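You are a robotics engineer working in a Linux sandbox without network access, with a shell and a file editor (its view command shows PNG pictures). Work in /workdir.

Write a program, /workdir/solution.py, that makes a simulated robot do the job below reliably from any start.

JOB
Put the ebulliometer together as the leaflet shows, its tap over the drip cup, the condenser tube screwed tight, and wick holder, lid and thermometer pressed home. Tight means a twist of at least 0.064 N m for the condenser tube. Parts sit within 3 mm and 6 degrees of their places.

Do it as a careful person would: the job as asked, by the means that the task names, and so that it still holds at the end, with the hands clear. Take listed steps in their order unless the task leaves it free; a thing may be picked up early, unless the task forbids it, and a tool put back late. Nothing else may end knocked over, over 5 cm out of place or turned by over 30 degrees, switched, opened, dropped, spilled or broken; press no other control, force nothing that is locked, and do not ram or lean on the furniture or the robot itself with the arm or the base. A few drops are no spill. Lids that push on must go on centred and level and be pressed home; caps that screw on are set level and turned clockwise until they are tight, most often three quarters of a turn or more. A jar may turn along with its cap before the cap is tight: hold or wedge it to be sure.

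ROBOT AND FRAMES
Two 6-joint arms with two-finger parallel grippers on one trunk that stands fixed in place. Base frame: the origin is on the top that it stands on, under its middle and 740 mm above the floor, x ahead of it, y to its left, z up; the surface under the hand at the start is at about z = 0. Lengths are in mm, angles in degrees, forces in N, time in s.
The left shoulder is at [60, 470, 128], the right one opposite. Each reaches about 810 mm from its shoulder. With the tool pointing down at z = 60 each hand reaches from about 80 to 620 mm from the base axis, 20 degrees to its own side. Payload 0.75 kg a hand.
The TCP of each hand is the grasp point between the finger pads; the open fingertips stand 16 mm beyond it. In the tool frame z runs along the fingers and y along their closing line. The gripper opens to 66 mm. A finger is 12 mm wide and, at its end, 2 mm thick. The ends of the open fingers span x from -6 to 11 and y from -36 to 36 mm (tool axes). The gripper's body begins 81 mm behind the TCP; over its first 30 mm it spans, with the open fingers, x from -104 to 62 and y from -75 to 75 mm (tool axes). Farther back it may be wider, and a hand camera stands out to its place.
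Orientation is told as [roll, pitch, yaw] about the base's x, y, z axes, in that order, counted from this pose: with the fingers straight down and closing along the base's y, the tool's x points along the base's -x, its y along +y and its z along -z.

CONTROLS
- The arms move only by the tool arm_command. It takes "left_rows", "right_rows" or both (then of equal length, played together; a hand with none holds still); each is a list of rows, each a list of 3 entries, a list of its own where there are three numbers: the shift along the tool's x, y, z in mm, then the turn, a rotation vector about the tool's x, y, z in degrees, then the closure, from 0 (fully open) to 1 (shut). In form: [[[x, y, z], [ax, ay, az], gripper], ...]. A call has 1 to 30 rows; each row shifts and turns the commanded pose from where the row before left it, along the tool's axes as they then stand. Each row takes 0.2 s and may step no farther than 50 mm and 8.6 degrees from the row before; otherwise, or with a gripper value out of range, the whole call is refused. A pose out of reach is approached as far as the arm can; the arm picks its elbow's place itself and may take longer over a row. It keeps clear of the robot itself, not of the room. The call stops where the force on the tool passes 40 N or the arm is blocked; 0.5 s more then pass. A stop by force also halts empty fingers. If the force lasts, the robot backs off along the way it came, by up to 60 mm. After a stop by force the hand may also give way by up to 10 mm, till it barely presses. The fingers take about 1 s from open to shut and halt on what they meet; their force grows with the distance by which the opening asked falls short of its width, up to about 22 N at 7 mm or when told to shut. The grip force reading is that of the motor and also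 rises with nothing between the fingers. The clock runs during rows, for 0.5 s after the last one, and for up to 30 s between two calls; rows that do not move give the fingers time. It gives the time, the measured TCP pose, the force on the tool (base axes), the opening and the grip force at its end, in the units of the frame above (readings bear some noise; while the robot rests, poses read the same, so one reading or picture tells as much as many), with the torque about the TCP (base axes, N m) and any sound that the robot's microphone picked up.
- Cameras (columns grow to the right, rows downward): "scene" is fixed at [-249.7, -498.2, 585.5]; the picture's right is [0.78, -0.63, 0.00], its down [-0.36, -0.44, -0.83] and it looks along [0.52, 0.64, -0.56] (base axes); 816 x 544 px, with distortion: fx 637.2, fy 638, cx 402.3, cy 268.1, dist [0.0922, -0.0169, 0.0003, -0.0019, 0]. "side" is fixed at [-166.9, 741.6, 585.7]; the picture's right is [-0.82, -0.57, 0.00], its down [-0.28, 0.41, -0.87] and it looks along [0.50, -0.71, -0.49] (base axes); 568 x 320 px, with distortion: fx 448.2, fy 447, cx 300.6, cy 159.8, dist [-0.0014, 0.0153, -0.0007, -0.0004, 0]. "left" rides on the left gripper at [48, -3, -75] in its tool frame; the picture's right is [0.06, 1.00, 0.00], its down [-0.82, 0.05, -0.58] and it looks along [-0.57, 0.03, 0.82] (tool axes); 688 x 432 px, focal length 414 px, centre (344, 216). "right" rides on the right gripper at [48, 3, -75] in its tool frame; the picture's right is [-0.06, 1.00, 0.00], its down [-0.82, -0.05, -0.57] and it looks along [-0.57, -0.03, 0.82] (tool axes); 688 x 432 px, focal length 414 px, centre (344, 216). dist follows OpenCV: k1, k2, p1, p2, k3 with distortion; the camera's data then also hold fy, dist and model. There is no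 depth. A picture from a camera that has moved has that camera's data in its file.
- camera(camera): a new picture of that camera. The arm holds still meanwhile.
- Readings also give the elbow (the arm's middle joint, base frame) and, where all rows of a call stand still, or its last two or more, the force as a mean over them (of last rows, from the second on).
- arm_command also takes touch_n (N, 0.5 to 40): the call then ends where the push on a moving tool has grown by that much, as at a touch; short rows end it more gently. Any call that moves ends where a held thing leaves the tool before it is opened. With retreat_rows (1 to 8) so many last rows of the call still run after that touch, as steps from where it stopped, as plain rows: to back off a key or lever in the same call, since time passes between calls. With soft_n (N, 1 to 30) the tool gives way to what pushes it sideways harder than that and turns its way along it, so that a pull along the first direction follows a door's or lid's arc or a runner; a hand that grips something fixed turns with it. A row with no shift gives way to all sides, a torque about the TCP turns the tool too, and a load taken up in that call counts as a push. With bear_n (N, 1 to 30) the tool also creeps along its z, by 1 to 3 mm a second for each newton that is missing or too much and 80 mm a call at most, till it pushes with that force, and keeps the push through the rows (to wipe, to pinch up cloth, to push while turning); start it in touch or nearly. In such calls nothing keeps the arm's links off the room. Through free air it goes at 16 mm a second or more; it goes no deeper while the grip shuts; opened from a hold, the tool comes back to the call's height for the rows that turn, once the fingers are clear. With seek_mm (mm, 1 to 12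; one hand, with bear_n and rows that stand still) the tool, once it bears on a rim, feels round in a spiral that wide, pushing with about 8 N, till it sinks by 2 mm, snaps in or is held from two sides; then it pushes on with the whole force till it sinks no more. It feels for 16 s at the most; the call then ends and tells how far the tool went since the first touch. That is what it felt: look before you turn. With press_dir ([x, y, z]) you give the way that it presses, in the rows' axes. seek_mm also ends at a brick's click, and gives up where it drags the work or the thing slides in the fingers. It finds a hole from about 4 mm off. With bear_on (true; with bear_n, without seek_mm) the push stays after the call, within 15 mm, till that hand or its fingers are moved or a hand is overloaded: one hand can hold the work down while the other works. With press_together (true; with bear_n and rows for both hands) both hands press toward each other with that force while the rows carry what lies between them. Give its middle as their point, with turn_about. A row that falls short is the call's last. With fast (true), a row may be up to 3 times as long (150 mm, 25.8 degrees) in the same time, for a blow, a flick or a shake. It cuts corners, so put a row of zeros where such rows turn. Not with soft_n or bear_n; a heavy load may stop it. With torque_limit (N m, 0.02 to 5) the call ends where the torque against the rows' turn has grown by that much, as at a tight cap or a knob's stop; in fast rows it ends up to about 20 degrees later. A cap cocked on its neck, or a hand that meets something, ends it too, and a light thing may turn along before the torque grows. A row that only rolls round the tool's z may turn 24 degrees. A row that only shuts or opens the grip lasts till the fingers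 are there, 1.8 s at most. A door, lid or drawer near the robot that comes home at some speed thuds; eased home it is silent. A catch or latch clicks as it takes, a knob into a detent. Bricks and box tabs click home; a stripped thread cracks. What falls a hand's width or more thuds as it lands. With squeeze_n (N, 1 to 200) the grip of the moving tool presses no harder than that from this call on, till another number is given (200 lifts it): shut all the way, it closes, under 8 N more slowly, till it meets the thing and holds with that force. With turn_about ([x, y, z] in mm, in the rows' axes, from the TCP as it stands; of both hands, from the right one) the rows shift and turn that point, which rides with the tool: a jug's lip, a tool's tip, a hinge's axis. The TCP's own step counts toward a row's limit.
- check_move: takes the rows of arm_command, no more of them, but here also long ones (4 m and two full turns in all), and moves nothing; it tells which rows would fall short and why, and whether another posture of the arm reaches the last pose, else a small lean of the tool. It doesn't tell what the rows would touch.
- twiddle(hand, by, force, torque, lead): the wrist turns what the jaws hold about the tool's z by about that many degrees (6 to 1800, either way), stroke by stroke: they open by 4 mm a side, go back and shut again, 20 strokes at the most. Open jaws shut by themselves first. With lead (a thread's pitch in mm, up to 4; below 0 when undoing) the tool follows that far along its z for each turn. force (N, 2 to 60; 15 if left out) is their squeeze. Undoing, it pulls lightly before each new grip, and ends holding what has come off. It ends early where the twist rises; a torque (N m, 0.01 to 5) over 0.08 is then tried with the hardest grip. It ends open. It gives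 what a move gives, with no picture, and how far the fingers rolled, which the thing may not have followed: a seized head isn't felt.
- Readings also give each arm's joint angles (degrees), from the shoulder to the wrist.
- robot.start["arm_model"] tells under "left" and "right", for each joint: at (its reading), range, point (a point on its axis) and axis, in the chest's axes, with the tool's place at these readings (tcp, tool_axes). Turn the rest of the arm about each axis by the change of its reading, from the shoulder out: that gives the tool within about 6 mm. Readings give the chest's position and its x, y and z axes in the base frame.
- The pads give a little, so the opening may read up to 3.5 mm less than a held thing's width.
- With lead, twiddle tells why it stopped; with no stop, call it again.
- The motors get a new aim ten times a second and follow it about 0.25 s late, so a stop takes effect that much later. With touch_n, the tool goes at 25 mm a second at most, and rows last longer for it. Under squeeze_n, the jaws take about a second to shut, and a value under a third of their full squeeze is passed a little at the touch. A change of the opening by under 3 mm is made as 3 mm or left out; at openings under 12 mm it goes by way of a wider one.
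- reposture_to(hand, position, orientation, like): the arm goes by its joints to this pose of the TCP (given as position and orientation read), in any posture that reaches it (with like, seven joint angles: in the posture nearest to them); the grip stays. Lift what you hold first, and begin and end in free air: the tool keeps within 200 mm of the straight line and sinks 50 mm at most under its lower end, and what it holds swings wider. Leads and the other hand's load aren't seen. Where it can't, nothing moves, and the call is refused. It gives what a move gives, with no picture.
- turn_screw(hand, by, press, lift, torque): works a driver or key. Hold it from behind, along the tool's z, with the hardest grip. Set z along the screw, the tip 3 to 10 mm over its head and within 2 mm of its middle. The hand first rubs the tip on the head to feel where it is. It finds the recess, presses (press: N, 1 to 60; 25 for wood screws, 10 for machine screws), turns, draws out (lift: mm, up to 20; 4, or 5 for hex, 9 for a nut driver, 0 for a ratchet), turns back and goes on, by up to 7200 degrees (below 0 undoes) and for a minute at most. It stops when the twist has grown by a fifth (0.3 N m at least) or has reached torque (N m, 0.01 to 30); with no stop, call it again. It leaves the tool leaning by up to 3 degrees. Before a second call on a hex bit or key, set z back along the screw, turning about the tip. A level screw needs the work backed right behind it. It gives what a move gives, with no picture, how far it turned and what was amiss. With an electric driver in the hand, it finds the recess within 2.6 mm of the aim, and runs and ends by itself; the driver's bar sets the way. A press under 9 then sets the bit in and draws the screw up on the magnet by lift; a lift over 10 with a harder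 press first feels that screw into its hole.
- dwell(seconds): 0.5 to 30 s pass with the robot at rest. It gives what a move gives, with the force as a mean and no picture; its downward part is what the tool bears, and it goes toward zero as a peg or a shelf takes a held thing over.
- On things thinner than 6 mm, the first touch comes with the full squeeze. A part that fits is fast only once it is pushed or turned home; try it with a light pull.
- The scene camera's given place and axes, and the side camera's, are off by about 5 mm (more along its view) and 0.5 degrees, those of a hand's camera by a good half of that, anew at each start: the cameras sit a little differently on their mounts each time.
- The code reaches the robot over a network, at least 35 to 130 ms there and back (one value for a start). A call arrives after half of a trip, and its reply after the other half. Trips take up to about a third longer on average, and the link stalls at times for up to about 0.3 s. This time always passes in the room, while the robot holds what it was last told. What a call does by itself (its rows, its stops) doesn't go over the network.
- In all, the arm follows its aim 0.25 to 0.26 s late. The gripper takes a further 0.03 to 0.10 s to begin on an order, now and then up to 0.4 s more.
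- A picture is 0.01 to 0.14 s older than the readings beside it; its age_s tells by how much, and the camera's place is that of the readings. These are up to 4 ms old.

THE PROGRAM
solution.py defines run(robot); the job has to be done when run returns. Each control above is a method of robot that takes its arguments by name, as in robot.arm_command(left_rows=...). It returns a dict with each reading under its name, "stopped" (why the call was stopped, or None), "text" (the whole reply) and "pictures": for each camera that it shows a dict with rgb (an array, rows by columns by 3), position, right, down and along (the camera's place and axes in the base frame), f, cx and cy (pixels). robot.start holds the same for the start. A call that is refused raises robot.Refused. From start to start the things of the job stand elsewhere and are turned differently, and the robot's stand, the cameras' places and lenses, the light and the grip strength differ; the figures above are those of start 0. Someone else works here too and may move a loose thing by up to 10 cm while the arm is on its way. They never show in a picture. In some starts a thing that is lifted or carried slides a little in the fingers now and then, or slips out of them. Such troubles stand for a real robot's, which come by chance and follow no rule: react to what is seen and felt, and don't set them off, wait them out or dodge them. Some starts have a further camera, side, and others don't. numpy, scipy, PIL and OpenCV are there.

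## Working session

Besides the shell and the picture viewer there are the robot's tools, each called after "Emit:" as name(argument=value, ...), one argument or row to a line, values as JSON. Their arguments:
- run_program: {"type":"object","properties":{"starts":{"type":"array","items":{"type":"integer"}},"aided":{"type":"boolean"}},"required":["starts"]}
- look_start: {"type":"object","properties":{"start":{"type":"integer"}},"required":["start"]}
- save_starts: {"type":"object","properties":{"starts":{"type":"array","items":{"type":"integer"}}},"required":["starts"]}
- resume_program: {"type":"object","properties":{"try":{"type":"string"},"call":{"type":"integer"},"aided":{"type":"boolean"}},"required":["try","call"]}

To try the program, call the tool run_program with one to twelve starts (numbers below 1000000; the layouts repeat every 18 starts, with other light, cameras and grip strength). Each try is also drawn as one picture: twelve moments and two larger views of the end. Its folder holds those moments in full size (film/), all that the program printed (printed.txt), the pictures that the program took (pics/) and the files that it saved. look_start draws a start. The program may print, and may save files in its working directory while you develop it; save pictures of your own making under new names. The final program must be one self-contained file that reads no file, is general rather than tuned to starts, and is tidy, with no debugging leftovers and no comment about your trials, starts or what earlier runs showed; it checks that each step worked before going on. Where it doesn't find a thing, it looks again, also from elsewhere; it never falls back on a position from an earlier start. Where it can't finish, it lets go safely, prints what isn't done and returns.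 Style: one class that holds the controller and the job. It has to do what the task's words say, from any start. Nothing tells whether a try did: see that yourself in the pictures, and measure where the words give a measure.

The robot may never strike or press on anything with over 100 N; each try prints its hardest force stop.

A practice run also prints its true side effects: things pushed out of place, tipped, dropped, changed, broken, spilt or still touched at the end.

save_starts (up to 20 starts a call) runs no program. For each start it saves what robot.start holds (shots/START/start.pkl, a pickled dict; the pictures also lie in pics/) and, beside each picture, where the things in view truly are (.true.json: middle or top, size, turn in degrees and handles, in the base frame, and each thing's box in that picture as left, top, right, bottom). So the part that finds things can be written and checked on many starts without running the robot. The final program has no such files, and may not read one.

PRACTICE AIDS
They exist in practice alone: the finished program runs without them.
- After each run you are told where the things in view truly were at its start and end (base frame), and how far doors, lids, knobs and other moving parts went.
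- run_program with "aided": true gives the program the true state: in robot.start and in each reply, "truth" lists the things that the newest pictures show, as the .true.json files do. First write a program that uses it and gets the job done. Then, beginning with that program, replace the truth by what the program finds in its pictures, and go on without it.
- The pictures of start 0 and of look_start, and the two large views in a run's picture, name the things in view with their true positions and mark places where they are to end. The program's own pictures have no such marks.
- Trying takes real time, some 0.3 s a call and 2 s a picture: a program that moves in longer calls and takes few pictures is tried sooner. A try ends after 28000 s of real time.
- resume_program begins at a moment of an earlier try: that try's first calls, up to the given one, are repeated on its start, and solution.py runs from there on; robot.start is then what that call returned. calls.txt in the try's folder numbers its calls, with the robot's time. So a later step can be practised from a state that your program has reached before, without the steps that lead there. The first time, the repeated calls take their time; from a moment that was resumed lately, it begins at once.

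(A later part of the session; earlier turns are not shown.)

```bash
cd /workdir && ls && wc -l src/*.py && cat build.sh && cat exp/full.py
```

```text
__pycache__
build.sh
exp
pics
runs
shots
solution.py
src
start0
tools
view
  184 src/a_geometry.py
  212 src/b_shapes.py
  179 src/c_pictures.py
  339 src/d_estimate.py
  251 src/e_motion.py
  491 src/f_skills.py
    4 src/z_run.py
 1660 total
#!/bin/bash
# build.sh [experiment file]
cd /workdir
if [ -n "$1" ]; then cat src/[a-y]_*.py tools/devlib.py tools/dev.py "$1" > solution.py; else cat src/[a-z]_*.py > solution.py; fi
python3 -m py_compile solution.py
def experiment(A,R):
    s=A.survey
    def survey(): s();R.notes.clear();R.notes.append('#0 survey '+' '.join('%s %.0f'%(n[:4],norm((tpose(R.truth[n])-A.poses[n])[:3,3])) for n in A.poses if n in R.truth));A.drawing=2;A.lost and print('lost',A.lost);checkpoint(A,'survey')
    A.survey=survey;A.assemble()
```

```bash
cd /workdir && cat src/a_geometry.py src/b_shapes.py
```

```text
"""Assembles an ebulliometer with two arms.

The hand cameras find the parts by their edges. One Kalman filter keeps the poses of the parts
together with the errors of both arms, so that every picture also calibrates the arms. For each
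part one hand carries it while the other hand watches it from the side.

Lengths are in mm, angles in radians, forces in N. A pose is a 4 x 4 matrix and a twist is a shift
followed by a rotation vector; most helpers also take whole stacks of them.
"""
from copy import deepcopy
from functools import partial
from types import SimpleNamespace

import cv2
import numpy as np
from numpy import radians
from numpy.linalg import inv, norm, solve
from scipy.sparse.csgraph import shortest_path
from scipy.spatial.transform import Rotation


# ---------------------------------------------------------------- geometry

X, Y, Z = np.eye(3)


def pose(position=(0, 0, 0), axes=np.eye(3)):
    position, axes = np.asarray(position, float), np.asarray(axes, float)
    result = np.zeros(np.broadcast_shapes(position.shape[:-1], axes.shape[:-2]) + (4, 4))
    result[..., :3, :3], result[..., :3, 3], result[..., 3, 3] = axes, position, 1
    return result


def shift(x=0, y=0, z=0):
    return pose(np.stack(np.broadcast_arrays(x, y, z), -1))


def spin(axis, angle):
    """The pose that is turned about coordinate axis 0, 1 or 2."""
    i, j = (axis + 1) % 3, (axis + 2) % 3
    result = pose(np.zeros(np.shape(angle) + (3,)))
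    result[..., i, i] = result[..., j, j] = np.cos(angle)
    result[..., j, i], result[..., i, j] = np.sin(angle), -np.sin(angle)
    return result


def twist(vector):
    vector = np.asarray(vector, float)
    return pose(vector[..., :3], Rotation.from_rotvec(vector[..., 3:]).as_matrix())


def untwist(frame):
    return np.concatenate([frame[..., :3, 3], Rotation.from_matrix(frame[..., :3, :3]).as_rotvec()], -1)


def adjoint(frame):
    """The matrix that takes small twists from a frame to its parent."""
    axes = frame[:3, :3]
    return np.block([[axes, np.cross(frame[:3, 3], axes.T).T], [np.zeros((3, 3)), axes]])


def turned(frame, vectors):
    return vectors @ frame[..., :3, :3].swapaxes(-1, -2)


def placed(frame, points):
    return turned(frame, points) + frame[..., None, :3, 3]


def unit(vectors):
    return vectors / np.maximum(norm(vectors, axis=-1, keepdims=True), 1e-12)


def spread(across, up=None, tilt=0.0, yaw=None):
    """The covariance of a twist from its deviations in mm and degrees."""
    up, yaw = across if up is None else up, tilt if yaw is None else yaw
    return np.diag(np.r_[across, across, up, radians([tilt, tilt, yaw])] ** 2)


# ---------------------------------------------------------------- arms

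SIDE = {"left": -1, "right": 1}
OTHER = {"left": "right", "right": "left"}
SHOULDER = {hand: np.array([60.0, -470.0 * side, 128.0]) for hand, side in SIDE.items()}
UPPER_ARM, UPPER_BEND, FOREARM, HAND_LENGTH = 305.85, radians(11.23), 300.0, 199.7
DOWN = spin(1, np.pi)
OPEN = 66.0
PAD = shift(3, 0, 8)
JOINT_STIFFNESS = 1000 * np.array([95, 310, 300, 55, 125, 50])
JOINT_RANGE = radians([(-100, 130), (-90, 66), (28, 165), (-140, 140), (12, 122), (-168, 168)])
JOINT_PLAY = radians([0.13, 0.5, 0.1, 0, 0, 0])
PARKED = radians([0, -25, 85, 0, 110, 0])
MOUNT = {hand: pose([47.5, 2.8 * side, -75.5], Rotation.from_matrix(
    [[-0.0597 * side, -0.8166, -0.5741], [0.9982, -0.0487 * side, -0.0344 * side], [0, -0.5751, 0.818]]
).as_matrix()) for hand, side in SIDE.items()}


def link_frames(hand, joints):
    """The frames of upper arm, forearm and tool."""
    side = SIDE[hand]
    q1, q2, q3, q4, q5, q6 = np.moveaxis(joints, -1, 0)
    upper = pose(SHOULDER[hand]) @ spin(2, side * q1) @ spin(1, q2 + UPPER_BEND)
    fore = upper @ shift(z=UPPER_ARM) @ spin(1, q3 - UPPER_BEND - np.pi / 2)
    wrist = fore @ shift(FOREARM) @ spin(0, side * q4) @ spin(1, q5) @ spin(0, side * q6)
    return upper, fore, wrist @ spin(1, np.pi / 2) @ shift(z=HAND_LENGTH)


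def solve_joints(hand, tool):
    """The joints for a tool pose, elbow up; NaN where it is out of reach."""
    side = SIDE[hand]
    x, y, z = np.moveaxis(tool[..., :3, 3] - HAND_LENGTH * tool[..., :3, 2] - SHOULDER[hand], -1, 0)
    span = np.sqrt(x * x + y * y + z * z)
    heading, rise = np.arctan2(y, x), np.arcsin(z / span)
    with np.errstate(invalid="ignore"):
        upper = np.arccos((UPPER_ARM ** 2 + span ** 2 - FOREARM ** 2) / (2 * UPPER_ARM * span)) + rise
        fore = np.arccos((FOREARM ** 2 + span ** 2 - UPPER_ARM ** 2) / (2 * FOREARM * span)) - rise
    wrist = spin(1, -fore) @ spin(2, -heading) @ tool @ spin(1, -np.pi / 2)
    return np.stack([side * heading, np.pi / 2 - upper - UPPER_BEND, fore + upper + UPPER_BEND,
                     side * np.arctan2(wrist[..., 1, 0], -wrist[..., 2, 0]),
                     np.arccos(wrist[..., 0, 0].clip(-1, 1)),
                     side * np.arctan2(wrist[..., 0, 1], wrist[..., 0, 2])], -1)


def joint_margin(joints):
    """How far the joints keep from their limits, a straight elbow and a straight wrist."""
    return np.nan_to_num(np.minimum(joints - JOINT_RANGE[:, 0], JOINT_RANGE[:, 1] - joints), nan=-9).min(-1)


def pointing(heading, lean):
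    """The tool pointing down, leaning toward the heading with its camera behind."""
    return spin(2, heading) @ spin(1, -lean) @ DOWN


def grips(tips, leans, headings):
    """Tool poses that hold an upright axis between the pads, with the fingertips at this height."""
    return (shift(z=tips + 7.8 * abs(np.cos(leans)) + 5.2 * abs(np.sin(leans))) @ pointing(headings, leans) @ inv(PAD))


def true_frames(hand, joints, error):
    """Upper arm, forearm, tool and camera where they truly are. The error of an arm is a twist of
    its base, six joint offsets, a twist that drifts with the posture and a twist of the camera."""
    base = pose(SHOULDER[hand]) @ twist(error[..., :6]) @ pose(-SHOULDER[hand])
    upper, fore, tool = link_frames(hand, joints + error[..., 6:12])
    tool = base @ tool @ twist(error[..., 12:18])
    return base @ upper, base @ fore, tool, tool @ MOUNT[hand] @ twist(error[..., 18:])


def true_joints(hand, tool, error):
    """The joint readings at which the tool truly has this pose."""
    base = pose(SHOULDER[hand]) @ twist(error[:6]) @ pose(-SHOULDER[hand])
    return solve_joints(hand, inv(base) @ tool @ inv(twist(error[12:18]))) - error[6:12]


def error_slopes(hand, joints, error):
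    """How tool and camera twist, each in its own frame, with each entry of the arm's error."""
    frames = true_frames(hand, joints, error + np.vstack([np.zeros(24), 1e-5 * np.eye(24)]))
    return [untwist(inv(frame[0]) @ frame[1:]).T / 1e-5 for frame in frames[2:]]


# Balls (x, y, z, radius) that cover the links; those of a finger count y from its inner face.
FINGER_BALLS = np.array([(x, radius, z, radius) for z, radius, row in [
    (13, 3, (-1, 3, 7)), (7, 4, (-2, 7)), (0, 5.5, (-3, 7)), (-10, 7.5, (-4, 7)), (-24, 11, (-6, 7)),
    (-42, 15, (-8, 6)), (-64, 19, (-5, 5))] for x in row])
HAND_BALLS = np.array([(x, y, -99, 20) for x in (-8, 8) for y in (-57, -30, 0, 30, 57)] + [
    (0, 0, -130, 35), (0, 0, -165, 35), (0, 0, -200, 38), (-45, 0, -115, 28), (-78, 0, -113, 30),
    (48, 0, -86, 17), (32, 0, -108, 18)], float)
FOREARM_BALLS = np.array([(-15, 0, 0, 52)] + [(x, 0, 0, 38) for x in range(50, 300, 50)], float)
UPPER_BALLS = np.array([(-20, 0, z, 50) for z in (130, 190, 250)], float)
FIXED_BALLS = np.array([(60, 470, 20, 95), (60, -470, 20, 95), (0, 0, 5, 52), (0, 0, 30, 52), (0, 0, 70, 42)]
                       + [(-0.33 * z, 0, 105 + z, 30) for z in range(0, 600, 30)], float)


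def moved_balls(frame, balls):
    centres = placed(frame, balls[:, :3])
    return np.concatenate([centres, np.broadcast_to(balls[:, 3:], centres.shape[:-1] + (1,))], -1)


def arm_balls(frames, gap):
    finger = FINGER_BALLS + [0, gap / 2, 0, 0]
    hand = np.vstack([finger, finger * [1, -1, 1, 1], HAND_BALLS])
    return np.concatenate([moved_balls(frame, balls)
                           for frame, balls in zip(frames, (UPPER_BALLS, FOREARM_BALLS, hand))], -2)


# ---------------------------------------------------------------- shapes
# An edge is a row of samples (point, direction, radius). With a radius, the point lies on the axis
# of a cylinder and the sample stands for one side of its outline.

def ring(radius, z, at=(0, 0), gap=0.0):
    count = int(12 + 1.3 * radius)
    angle = gap - np.pi / 2 + (np.arange(count) + 0.5) / count * 2 * (np.pi - gap)
    cos, sin, zero = np.cos(angle), np.sin(angle), np.zeros(count)
    return np.c_[at[0] + radius * cos, at[1] + radius * sin, z + zero, -sin, cos, zero, zero]


def line(start, end, radius=0.0, step=4.0):
    start, end = np.array(start, float), np.array(end, float)
    count = int(norm(end - start) / step) + 2
    points = start + (np.arange(count)[:, None] + 0.5) / count * (end - start)
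    return np.c_[points, np.tile([*unit(end - start), radius], (count, 1))]


def rod(start, end, radius):
    return np.vstack([line(start, end, radius), line(start, end, -radius)])


def wall(radius, bottom, top, at=(0, 0), flare=0.0):
    samples = rod([*at, bottom], [*at, top], radius)
    samples[:, 6] *= 1 + flare * (samples[:, 2] - bottom) / (top - bottom) / radius
    return samples


def outline(corners, radius=0.0, step=6.0):
    return np.vstack([line(a, b, radius, step) for a, b in zip(corners, [*corners[1:], corners[0]])])


def rectangle(half_x, low_y, high_y, z):
    return [(-half_x, low_y, z), (half_x, low_y, z), (half_x, high_y, z), (-half_x, high_y, z)]


def pipe(outer, bottom, top, inner=-1.0, at=(0, 0), gap=0.0):
    """An upright solid of revolution; gap is the half angle of a slot that faces -y."""
    return (*at, inner, outer, bottom, top, gap)


def block(low, high, *cuts):
    """A box as planes (normal, offset), less what further planes cut off."""
    return np.vstack([np.c_[np.eye(3), high], -np.c_[np.eye(3), low], *cuts])


def shape(edges, pipes=(), blocks=(), round_=True):
    samples = np.vstack(edges)
    ends = [samples[:, :3]] + [[(x, y, z0), (x, y, z1)] for x, y, _, _, z0, z1, _ in pipes]
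    points = np.vstack(ends)
    centre = (points.min(0) + points.max(0)) / 2
    balls = [(x, y, z, 1.1 * outer) for x, y, _, outer, bottom, top, _ in pipes
             for z in np.linspace(bottom, top, 2 * int((top - bottom) / max(outer, 8)) + 3)[1::2]]
    balls += [(*(planes[:3, 3] - planes[3:6, 3]) / 2, norm(planes[:3, 3] + planes[3:6, 3]) / 2) for planes in blocks]
    return SimpleNamespace(edges=edges, samples=samples, pipes=pipes, blocks=blocks, balls=np.array(balls), round=round_,
                           centre=centre, radius=norm(points - centre, axis=1).max() + 5, height=points[:, 2].max())


def finger_shape(gap):
    edges = [((8.15, 0, 15.8), (-1.6, 0, 15.8)), ((-1.6, 0, 15.8), (-22.7, 5.8, -42)),
             ((8.15, 1.9, 15.8), (14.6, 15.8, -16))]
    return shape([line(*((np.array(edge) + [0, gap / 2, 0]) * [1, side, 1]), step=2)
                  for edge in edges for side in (1, -1)])


# The origin of a part is the bottom of its axis; slot, tap and the foot's small ring lie toward -y.
SLOT = radians(17.7)
SMALL_RING, BRASS_PORT, STEEL_PORT = (0, -62), (-13, 0), (19, 0)
SHAPES = {
    "foot": shape(
        [outline(rectangle(58.7, -88.7, 48.7, 9), 6.3), ring(23.55, 26.3), ring(20.5, 23.7), ring(24.75, 15),
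         ring(20.6, 23, SMALL_RING), ring(16.3, 20.8, SMALL_RING), ring(20.35, 14.9, SMALL_RING),
         outline(rectangle(6, -33.8, -24.8, 25.6), step=4)],
        [pipe(24.6, 14, 21, 20.8), pipe(23.5, 21, 23.4, 20.8), pipe(23.5, 23.4, 26, 22.1),
         pipe(20.2, 14, 20.2, 17, SMALL_RING), pipe(20.6, 20.2, 23, 19.3, SMALL_RING)],
        [block((-63, -93, 0), (63, 53, 13)), block((-6, -33.8, 13), (6, -24.8, 25.6))], False),
    "rack": shape(
        [outline(rectangle(95, -25, 25, 34)), outline(rectangle(95.3, -25.3, 25.3, 4.5))]
        + [line((x, y, 4), (x, y, 34)) for x in (-95, 95) for y in (-25, 25)],
        blocks=[block((-95, -25, 0), (95, 25, 34))], round_=False),
    "leaflet": shape(
        [outline([(-210, -95.5, 0), (210, -95.5, 0), (210, 57.5, 263), (-210, 57.5, 263)], step=12)],
        blocks=[block((-210, -95, 0), (210, 96, 265), (0, -0.866, 0.5, 82))], round_=False),
    "lamp": shape(
        [ring(19, 17.1), ring(16, 21.9), ring(9.45, 21.8), ring(9.55, 33.8), ring(6.55, 33.9), ring(5.4, 31.9),
         ring(18.95, 1), wall(18.95, 2, 17), wall(9.35, 22, 34)],
        [pipe(17.7, 0, 1), pipe(18.7, 1, 17), pipe(16, 17, 21.7), pipe(9.3, 21.7, 32, 5.6), pipe(9.3, 32, 33.8, 6.5)]),
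    "cup": shape(
        [ring(16.5, 38), ring(14.4, 38), ring(14.65, 0.1), wall(14.7, 0, 38, flare=1.8)],
        [pipe(14.6, 0, 10), pipe(15.3, 10, 24), pipe(16.2, 24, 38, 14.4)]),
    "wick": shape(
        [ring(9.4, 20.4), ring(8.5, 22), ring(9.3, 11), ring(2.05, 29), ring(3, 22), ring(4.9, 1.9), ring(3.8, 0.4),
         wall(9.25, 11.4, 20), wall(3, 22, 28), wall(4.9, 2, 11)],
        [pipe(3.8, 0.4, 1.9), pipe(4.9, 1.9, 11), pipe(9.3, 11, 20.4), pipe(8.5, 20.4, 22), pipe(3, 22, 27.9)]),
    "chimney": shape(
        [ring(radius, z, gap=SLOT) for radius in (28.7, 26) for z in (0, 74.5)] + [wall(28.7, 0, 74.5)]
        + [line(foot, foot + 74.5 * Z) for radius in (28.7, 26) for side in (1, -1)
           for foot in [radius * np.array([side * np.sin(SLOT), -np.cos(SLOT), 0])]],
        [pipe(28.55, 0, 74.5, 26, gap=SLOT)], round_=False),
    "boiler": shape(
        [ring(29.4, 69.7), ring(27.45, 72.8), ring(29.4, 17.6), ring(21.7, -0.3), wall(29.3, 18, 69.3), wall(24.8, 5, 15),
         ring(9.5, 86.7, BRASS_PORT), ring(6.6, 86.9, BRASS_PORT), ring(9.4, 72.7, BRASS_PORT),
         ring(8.25, 92.7, STEEL_PORT), ring(5.6, 92.9, STEEL_PORT), ring(8.05, 72.7, STEEL_PORT),
         wall(9.35, 73, 87, BRASS_PORT), wall(8.05, 73, 93, STEEL_PORT),
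         rod((0, -30, 11.1), (0, -54, 11.1), 4.85), rod((-10, -58.2, 28), (10, -58.2, 28), 2.5)],
        [pipe(21, 0, 4), pipe(25, 4, 17), pipe(29.1, 17, 69.5), pipe(27.5, 69.5, 72.7),
         pipe(9.35, 72.7, 86.7, 6.6, BRASS_PORT), pipe(8.05, 72.7, 92.7, 5.6, STEEL_PORT)],
        [block((-3, -62, 8), (3, -25, 14)), block((-12, -60, 26), (12, -56.5, 30))], False),
    "tube": shape(
        [ring(11, 26.5), ring(11.35, 12.8), ring(5, 102.3), ring(3.4, 104.5), ring(5, 26.6), ring(4.9, 2.5), ring(3.6, 0.7),
         wall(12.1, 14, 25), wall(4.9, 27, 102), wall(4.9, 3, 12)],
        [pipe(3.6, 0.7, 2.5), pipe(4.9, 2.5, 12.8), pipe(11.3, 12.8, 25.5), pipe(11, 25.5, 26.5), pipe(4.9, 26.5, 102.3)]),
    "jacket": shape(
        [ring(18, 62.2), ring(14.7, 62.2), ring(17.95, 0), ring(6.5, 0), wall(17.85, 0, 62)],
        [pipe(17.85, 0, 3, 5.5), pipe(17.85, 3, 62.2, 14.7)]),
    "lid": shape(
        [ring(21.5, 12.9), ring(5.65, 13), ring(21.3, 0), ring(18.4, 0), wall(21.4, 0, 12.9)],
        [pipe(21.3, 0, 8, 18.4), pipe(21.3, 8, 12.9, 5.7)]),
    "thermometer": shape(
        [ring(7.55, 32.9), ring(6.3, 34.5), ring(7.5, 18.4), ring(3.4, 176.6), ring(2.2, 0.8), wall(7.45, 18.4, 32.9),
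         wall(3.7, 35, 176), wall(3.35, 3, 18)],
        [pipe(3.4, 3, 18.4), pipe(7.4, 18.4, 32.9), pipe(3.7, 32.9, 176.6)]),
}


def step(base, seat, entry, arrival, tips, width, squeeze=200, press=0, rest=0.0):
    """How a part goes on its base. It is brought to the arrival first, its fit begins at the height of
    entry, and it is let go at that of rest, all from its seat. The fingertips take it at the height
    of tips, where it has this width. A part that snaps in is pressed with this force at least."""
    return SimpleNamespace(base=base, seat=shift(*seat), entry=entry, arrival=shift(*arrival), tips=tips, width=width,
                           squeeze=squeeze, press=press, rest=rest)


STEPS = {
    "lamp": step("foot", (0, 0, 14.7), 11.4, (0, 0, 40), 24.5, 18.6),
    "cup": step("foot", (*SMALL_RING, 14.7), 8.3, (0, 0, 45), 18, 32, squeeze=12),
    "wick": step("lamp", (0, 0, 23), 11.1, (0, 0, 40), 12.5, 18.3, press=24),
    "chimney": step("foot", (0, 0, 15), 11.4, (0, 0, 85), 48, 57.3),
    "boiler": step("chimney", (0, 0, 57.1), 17, (0, 0, 50), 46, 58.4),
    "tube": step("boiler", (*BRASS_PORT, 74.6), 12.6, (0, 0, 40), 65, 9.6, rest=4.6),
    "jacket": step("tube", (0, 0, 26.3), 76.1, (0, 0, 108), 36, 35.8),
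    "lid": step("jacket", (0, 0, 54.3), 14, (0, 0, 58), 2.5, 43, press=16),
    "thermometer": step("boiler", (*STEEL_PORT, 74.6), 18.4, (30, 0, 35), 112, 7, press=12),
}


def resting(name, tilt, roll=0):
    """The pose of a part that rests on the table, tilted and rolled by so many degrees."""
    frame = spin(1, radians(tilt)) @ spin(2, radians(roll))
    return shift(z=-placed(frame, SHAPES[name].samples[:, :3])[:, 2].min()) @ frame


# How each part may come to rest when it falls over; the first pose is one flat on its side.
TOPPLED = {name: [resting(name, tilt, roll) for tilt in tilts for roll in rolls] for name, tilts, rolls in [
    ("lamp", (90, 122), [0]), ("cup", (87.5, 180), [0]), ("wick", (90, 63), [0]), ("chimney", [90], (-90, 90)),
    ("boiler", (90, 128), (0, -60, -120, -180)), ("tube", (95, 60, 70, 80, 110), [0]), ("jacket", (90, 180), [0]),
    ("lid", (90, 180), [0]), ("thermometer", (91.5, 70, 77, 84, 98, 105), [0])]}
for racked, rests in [("wick", TOPPLED["wick"] + [np.eye(4)]), ("thermometer", TOPPLED["thermometer"][:1])]:
    TOPPLED[racked] += [shift(z=SHAPES["rack"].height) @ rest for rest in rests]


def edge_points(samples, eye):
    """Where the edge samples lie for an eye at this place."""
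    points, directions, radius = samples[:, :3], samples[:, 3:6], samples[:, 6:]
    toward = eye - points
    toward -= (toward * directions).sum(-1, keepdims=True) * directions
    ratio = np.minimum(abs(radius) / np.maximum(norm(toward, axis=-1, keepdims=True), 1e-9), 1)
    toward = unit(toward)
    return points + radius * np.sqrt(1 - ratio ** 2) * np.cross(directions, toward) + abs(radius) * ratio * toward


def hidden_by_shape(form, points, eye, skin=0.25):
    """Which points the solids of a shape hide from the eye."""
    sight = eye - points + 1e-9
    hidden = np.zeros(len(points), bool)
    for x, y, inner, outer, bottom, top, gap in form.pipes:
        start, way = points[:, :2] - (x, y), sight[:, :2]
        a, b = (way * way).sum(1), (start * way).sum(1)
        root = np.sqrt(np.maximum(b * b - a * ((start * start).sum(1) - (outer - skin) ** 2), 0))
        faces = (np.array([[bottom + skin], [top - skin]]) - points[:, 2]) / sight[:, 2]
        enter = np.maximum((-b - root) / a, faces.min(0)).clip(0)
        leave = np.minimum((-b + root) / a, faces.max(0)).clip(None, 1)
        for along in (enter, leave):
            u, v = (start + along[:, None] * way).T
            hidden |= (leave > enter) & (np.hypot(u, v) > inner + skin) & (np.arctan2(abs(u), -v) >= 1.03 * gap)
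    for planes in form.blocks:
        rate = sight @ planes[:, :3].T
        along = (planes[:, 3] - skin - points @ planes[:, :3].T) / rate
        hidden |= np.where(rate > 0, along, 1).min(1) > np.where(rate < 0, along, 0).max(1)
    return hidden


def hidden_by_balls(balls, points, eye):
    """Which balls (columns) hide which points (rows) from the eye."""
    sight, centres = points - eye, balls[:, :3] - eye
    squares = (sight * sight).sum(1, keepdims=True)
    products = sight @ centres.T
    along = (products / squares).clip(0, 1)
    return (centres * centres).sum(1) - 2 * along * products + along * along * squares < balls[:, 3] ** 2


def distance_to_shape(form, points):
    distance = np.full(points.shape[:-1], np.inf)
    for x, y, _, outer, bottom, top, _ in form.pipes:
        aside = np.hypot(points[..., 0] - x, points[..., 1] - y) - outer
        above = np.maximum(points[..., 2] - top, bottom - points[..., 2])
        distance = np.minimum(distance, np.hypot(aside.clip(0), above.clip(0)) + np.maximum(aside, above).clip(None, 0))
    for planes in form.blocks:
        distance = np.minimum(distance, (points @ planes[:, :3].T - planes[:, 3]).max(-1))
    return distance
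```

```bash
cd /workdir && cat src/c_pictures.py; cat src/z_run.py
```

```text
# ---------------------------------------------------------------- pictures

DIRECTIONS = 12
MODEL_ERROR = 0.17
OPPONENT = np.array([[1 / 3, 1 / 3, 1 / 3], [1.5, -1.5, 0], [0.5, 0.5, -1]], np.float32)
FINGER_HULL = np.array([(8.15, 0, 15.8), (-1.6, 0, 15.8), (8.15, 2, 15.8), (-33, 8.5, -70), (15, 17, -17),
                        (19, 45, -45), (-20, 90, -75)])


def make_view(picture, hand, joints, gaps):
    """A picture with its edge pixels and, for each edge direction, the distance to the next one."""
    rgb = picture["rgb"].astype(np.float32)
    smooth = cv2.GaussianBlur(rgb, (0, 0), 0.7)
    shades = np.log(cv2.GaussianBlur(rgb, (0, 0), 1.0) + 24) @ OPPONENT.T
    dx, dy = cv2.Sobel(shades, -1, 1, 0, scale=1 / 8), cv2.Sobel(shades, -1, 0, 1, scale=1 / 8)
    xx, xy, yy = (dx * dx).sum(2), (dx * dy).sum(2), (dy * dy).sum(2)
    normal, strength = np.arctan2(2 * xy, xx - yy) / 2, np.sqrt((xx + yy + np.hypot(xx - yy, 2 * xy)) / 2)
    strength *= 100 / max(0.01, 3 * np.median(strength))
    edges = cv2.Canny((strength * np.cos(normal)).astype(np.int16), (strength * np.sin(normal)).astype(np.int16),
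                      100, 160, L2gradient=True) > 0
    rows, columns = np.nonzero(edges)
    normal = normal[edges]
    distance = np.ones((DIRECTIONS,) + edges.shape, np.uint8)
    for index, layer in enumerate(distance):
        alike = np.cos(2 * (normal - index * np.pi / DIRECTIONS)) > np.cos(radians(40))
        layer[rows[alike], columns[alike]] = 0
        layer[:] = 4 * cv2.distanceTransform(layer, cv2.DIST_L2, 3).clip(0, 63)
    return SimpleNamespace(
        hand=hand, joints=joints, gaps=gaps, colour=smooth @ OPPONENT.T, distance=distance,
        edge_pixels=np.c_[columns, rows], edge_normals=normal, free=np.pad(np.ones(np.subtract(edges.shape, 8), bool), 4),
        focal=picture["f"], centre=np.array([picture["cx"], picture["cy"]]) - 0.5)


def project(view, points):
    return points[..., :2] / np.maximum(points[..., 2:], 1e-3) * view.focal + view.centre


def pixel_index(view, pixels):
    height, width = view.free.shape
    return (pixels[..., 1] + 0.5).clip(0, height - 1).astype(int), (pixels[..., 0] + 0.5).clip(0, width - 1).astype(int)


def mask_fingers(view, mount):
    mask = np.zeros(view.free.shape, np.uint8)
    for side in (1, -1):
        corners = (FINGER_HULL + [0, view.gaps[view.hand] / 2, 0]) * [1, side, 1]
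        cv2.fillConvexPoly(mask, cv2.convexHull(project(view, placed(inv(mount), corners)).astype(np.int32)), 1)
    view.free &= cv2.dilate(mask, np.ones((15, 15))) == 0


def image_normals(points, directions):
    along = directions[..., :2] * points[..., 2:] - points[..., :2] * directions[..., 2:]
    return along[..., ::-1] * [-1, 1]


def edge_support(view, frames, points, directions, tolerance, unseen=0.3):
    """For each pose in the camera's frame, the share of the edge points that lie on like edges."""
    points, directions = placed(frames, points), turned(frames, directions)
    normals = image_normals(points, directions)
    layer = np.rint(np.arctan2(normals[..., 1], normals[..., 0]) * DIRECTIONS / np.pi).astype(int) % DIRECTIONS
    index = pixel_index(view, project(view, points))
    support = np.exp(-0.5 * (np.arange(256) / 4 / tolerance) ** 2)[view.distance[(layer, *index)]]
    return np.where(view.free[index], support, unseen).mean(-1)


def turn_support(view, frame, points, directions, tolerance):
    """What the picture's edges say for or against these; edges that fall together count as one."""
    seen = placed(frame, points)
    pixels, normals = project(view, seen), unit(image_normals(seen, turned(frame, directions)))
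    apart = pixels[:, None] - pixels
    alike = ((abs((apart * normals[:, None]).sum(2)) < 2 * tolerance) & (abs(normals @ normals.T) > 0.8)
             & (norm(apart, axis=2) < 2.4 * view.focal / seen[:, 2:] + tolerance))
    return ((edge_support(view, frame, points[:, None], directions[:, None], tolerance) - 0.6) / alike.sum(1)).sum()


def edge_slopes(view, frame, points, directions):
    """Pixels and normals of edge points, and how they move along those with a twist of the thing."""
    seen = placed(frame, points)
    normals = unit(image_normals(seen, turned(frame, directions)))
    scaled = normals * view.focal / seen[:, 2:]
    slopes = np.c_[scaled, -(scaled * seen[:, :2]).sum(1) / seen[:, 2]] @ frame[:3, :3]
    return project(view, seen), normals, np.c_[slopes, np.cross(points, slopes)]


def edge_offsets(view, pixels, normals, tolerance):
    """How far along its normal the picture's edge lies from each pixel, and how surely."""
    reach = np.ceil(3 * tolerance) + 1
    steps = np.arange(-reach, reach + 0.1, 0.5)
    profile = 0
    for aside in (-1.2, 0, 1.2):
        grid = (pixels + aside * normals[:, ::-1] * [1, -1])[:, None] + steps[:, None] * normals[:, None]
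        profile = profile + cv2.remap(view.colour, grid.astype(np.float32), None, cv2.INTER_CUBIC,
                                      borderMode=cv2.BORDER_REPLICATE) / 3
    slope = norm(profile[:, 2:] - profile[:, :-2], axis=2)
    before, peak, after = slope[:, :-2], slope[:, 1:-1], slope[:, 2:]
    offsets = steps[2:-2] + (0.25 * (before - after) / np.minimum(before - 2 * peak + after, -1e-6)).clip(-0.5, 0.5)
    contrast = (peak / (profile[:, 2:-2, 0] + 24)) ** 2
    weights = (peak > before) & (peak >= after)
    weights = weights * contrast / (contrast + 0.03 ** 2) * np.exp(-0.5 * (offsets / tolerance) ** 2)
    total = weights.sum(1)
    return (weights * offsets).sum(1) / (total + 1e-9), total / (total + 0.15) * np.minimum(3 * weights.max(1), 1)


def search_twists(view, frame, points, directions, prior, rng):
    """The few twists of a thing that lay its edges best on the picture's, by annealed sampling."""
    chosen = rng.permutation(len(points))[:120]
    points, directions = points[chosen], directions[chosen]
    root = np.linalg.cholesky(prior + 1e-12 * np.eye(6))
    slopes = edge_slopes(view, frame, points, directions)[2] @ root
    metric = slopes.T @ slopes / len(slopes)
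    sizes = np.sqrt(np.linalg.eigvalsh(metric).clip(0))
    if sizes.max() < 0.7:
        return np.zeros((1, 6))
    count = int(np.clip(30 * np.prod(1 + sizes / 2), 120, 2400))
    trials = np.vstack([np.zeros(6), 1.3 * rng.normal(size=(count, 6))])
    for tolerance in [value for value in (6, 4, 2.7, 1.8, 1.3) if value < 2 + sizes.max()]:
        merit = edge_support(view, frame @ twist(trials @ root.T), points, directions, tolerance)
        best = trials[np.argsort(0.004 * (trials * trials).sum(1) - merit)[:count // 12 + 10]]
        jitter = np.linalg.cholesky(inv(metric / (0.35 * tolerance) ** 2 + 4 * np.eye(6)))
        trials = np.vstack([best, best.repeat(5, 0) + rng.normal(size=(5 * len(best), 6)) @ jitter.T])
    distinct = []
    for trial in best:
        if all((trial - other) @ metric @ (trial - other) > 2 for other in distinct):
            distinct.append(trial)
    return np.array(distinct[:3]) @ root.T


def fit_edges(view, frame, points, directions, prior, start):
    """Refines a twist of a thing. Gives it with its support and the picture's information on it."""
    blur = MODEL_ERROR * view.focal / placed(frame, points)[:, 2].mean()
    for tolerance in (2, 1.5, 1.2, 1, 1):
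        pixels, normals, slopes = edge_slopes(view, frame @ twist(start), points, directions)
        offsets, weights = edge_offsets(view, pixels, normals, np.hypot(tolerance, blur))
        slopes[:, :3] = slopes[:, :3] @ twist(start)[:3, :3].T
        weighted = slopes.T * weights / (0.16 + blur ** 2) / (1 + weights.sum() / 40)
        information, pull = weighted @ slopes, weighted @ (offsets + slopes @ start)
        start = prior @ solve(np.eye(6) + information @ prior, pull)
    return SimpleNamespace(twist=start, information=information, pull=pull, count=len(points),
                           support=edge_support(view, frame @ twist(start), points, directions, np.hypot(1.15, blur)))


def guess_poses(view, camera, form, rest, unhidden, rng, count=12000):
    """Poses on the table at which level edges of a thing, resting so, lie on the picture's edges.
    Each starts from one edge pixel that unhidden does not put down to another thing."""
    above = placed(inv(rest), 1e4 * Z[None])[0]
    shown = form.samples[~hidden_by_shape(form, edge_points(form.samples, above), above)]
    shown = np.c_[placed(rest, shown[:, :3]), turned(rest, shown[:, 3:6]), shown[:, 6]]
    shown = shown[abs(shown[:, 5]) < 0.95]
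    points, directions = edge_points(shown, 1e4 * Z), shown[:, 3:6]
    edges = rng.choice(np.flatnonzero(view.free[pixel_index(view, view.edge_pixels)]), count)
    samples = rng.choice(np.flatnonzero(abs(directions[:, 2]) < 0.3), count)
    ends = []
    for step in (0, 1):
        angle = view.edge_normals[edges]
        pixels = view.edge_pixels[edges] + step * np.c_[-np.sin(angle), np.cos(angle)]
        rays = turned(camera, np.c_[(pixels - view.centre) / view.focal, np.ones(count)])
        ends.append(camera[:3, 3] + rays * (points[samples, 2:] - camera[2, 3]) / np.minimum(rays[:, 2:], -0.01))
    dx, dy, _ = (ends[1] - ends[0]).T
    yaw = np.arctan2(dy, dx) - np.arctan2(directions[samples, 1], directions[samples, 0]) + np.pi * rng.integers(2, size=count)
    poses = pose(ends[0]) @ spin(2, yaw) @ pose(-points[samples])
    on_table = (abs(poses[:, :2, 3] - (330, 0)) < (400, 750)).all(1)
    poses = poses[on_table][unhidden(ends[0][on_table])[:4000]]
    if not len(poses):
        return []
    shown = rng.permutation(shown)[:64]
    for tolerance in (3.5, 2.5, 1.8, 1.3):
        points = edge_points(shown, (inv(poses) @ camera)[:, None, :3, 3]) if shown[:, 6].any() else shown[:, :3]
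        support = edge_support(view, inv(camera) @ poses, points, shown[:, 3:6], tolerance)
        best = np.argsort(-support)[:120]
        found, support = poses[best], support[best]
        jitter = tolerance * np.array([0.5, 0.5, 0, 0, 0, 1 / form.radius]) * rng.normal(size=(4 * len(best), 6))
        poses = np.concatenate([found, found.repeat(4, 0) @ twist(jitter)])
    guesses = []
    for value, guess in zip(support, found):
        if all(norm(guess[:3, 3] - other[:3, 3]) > 15 for _, other in guesses):
            guesses.append((value, guess))
    return [(value, guess @ rest) for value, guess in guesses[:3]]




def run(robot):
    Assembler(robot).assemble()
```

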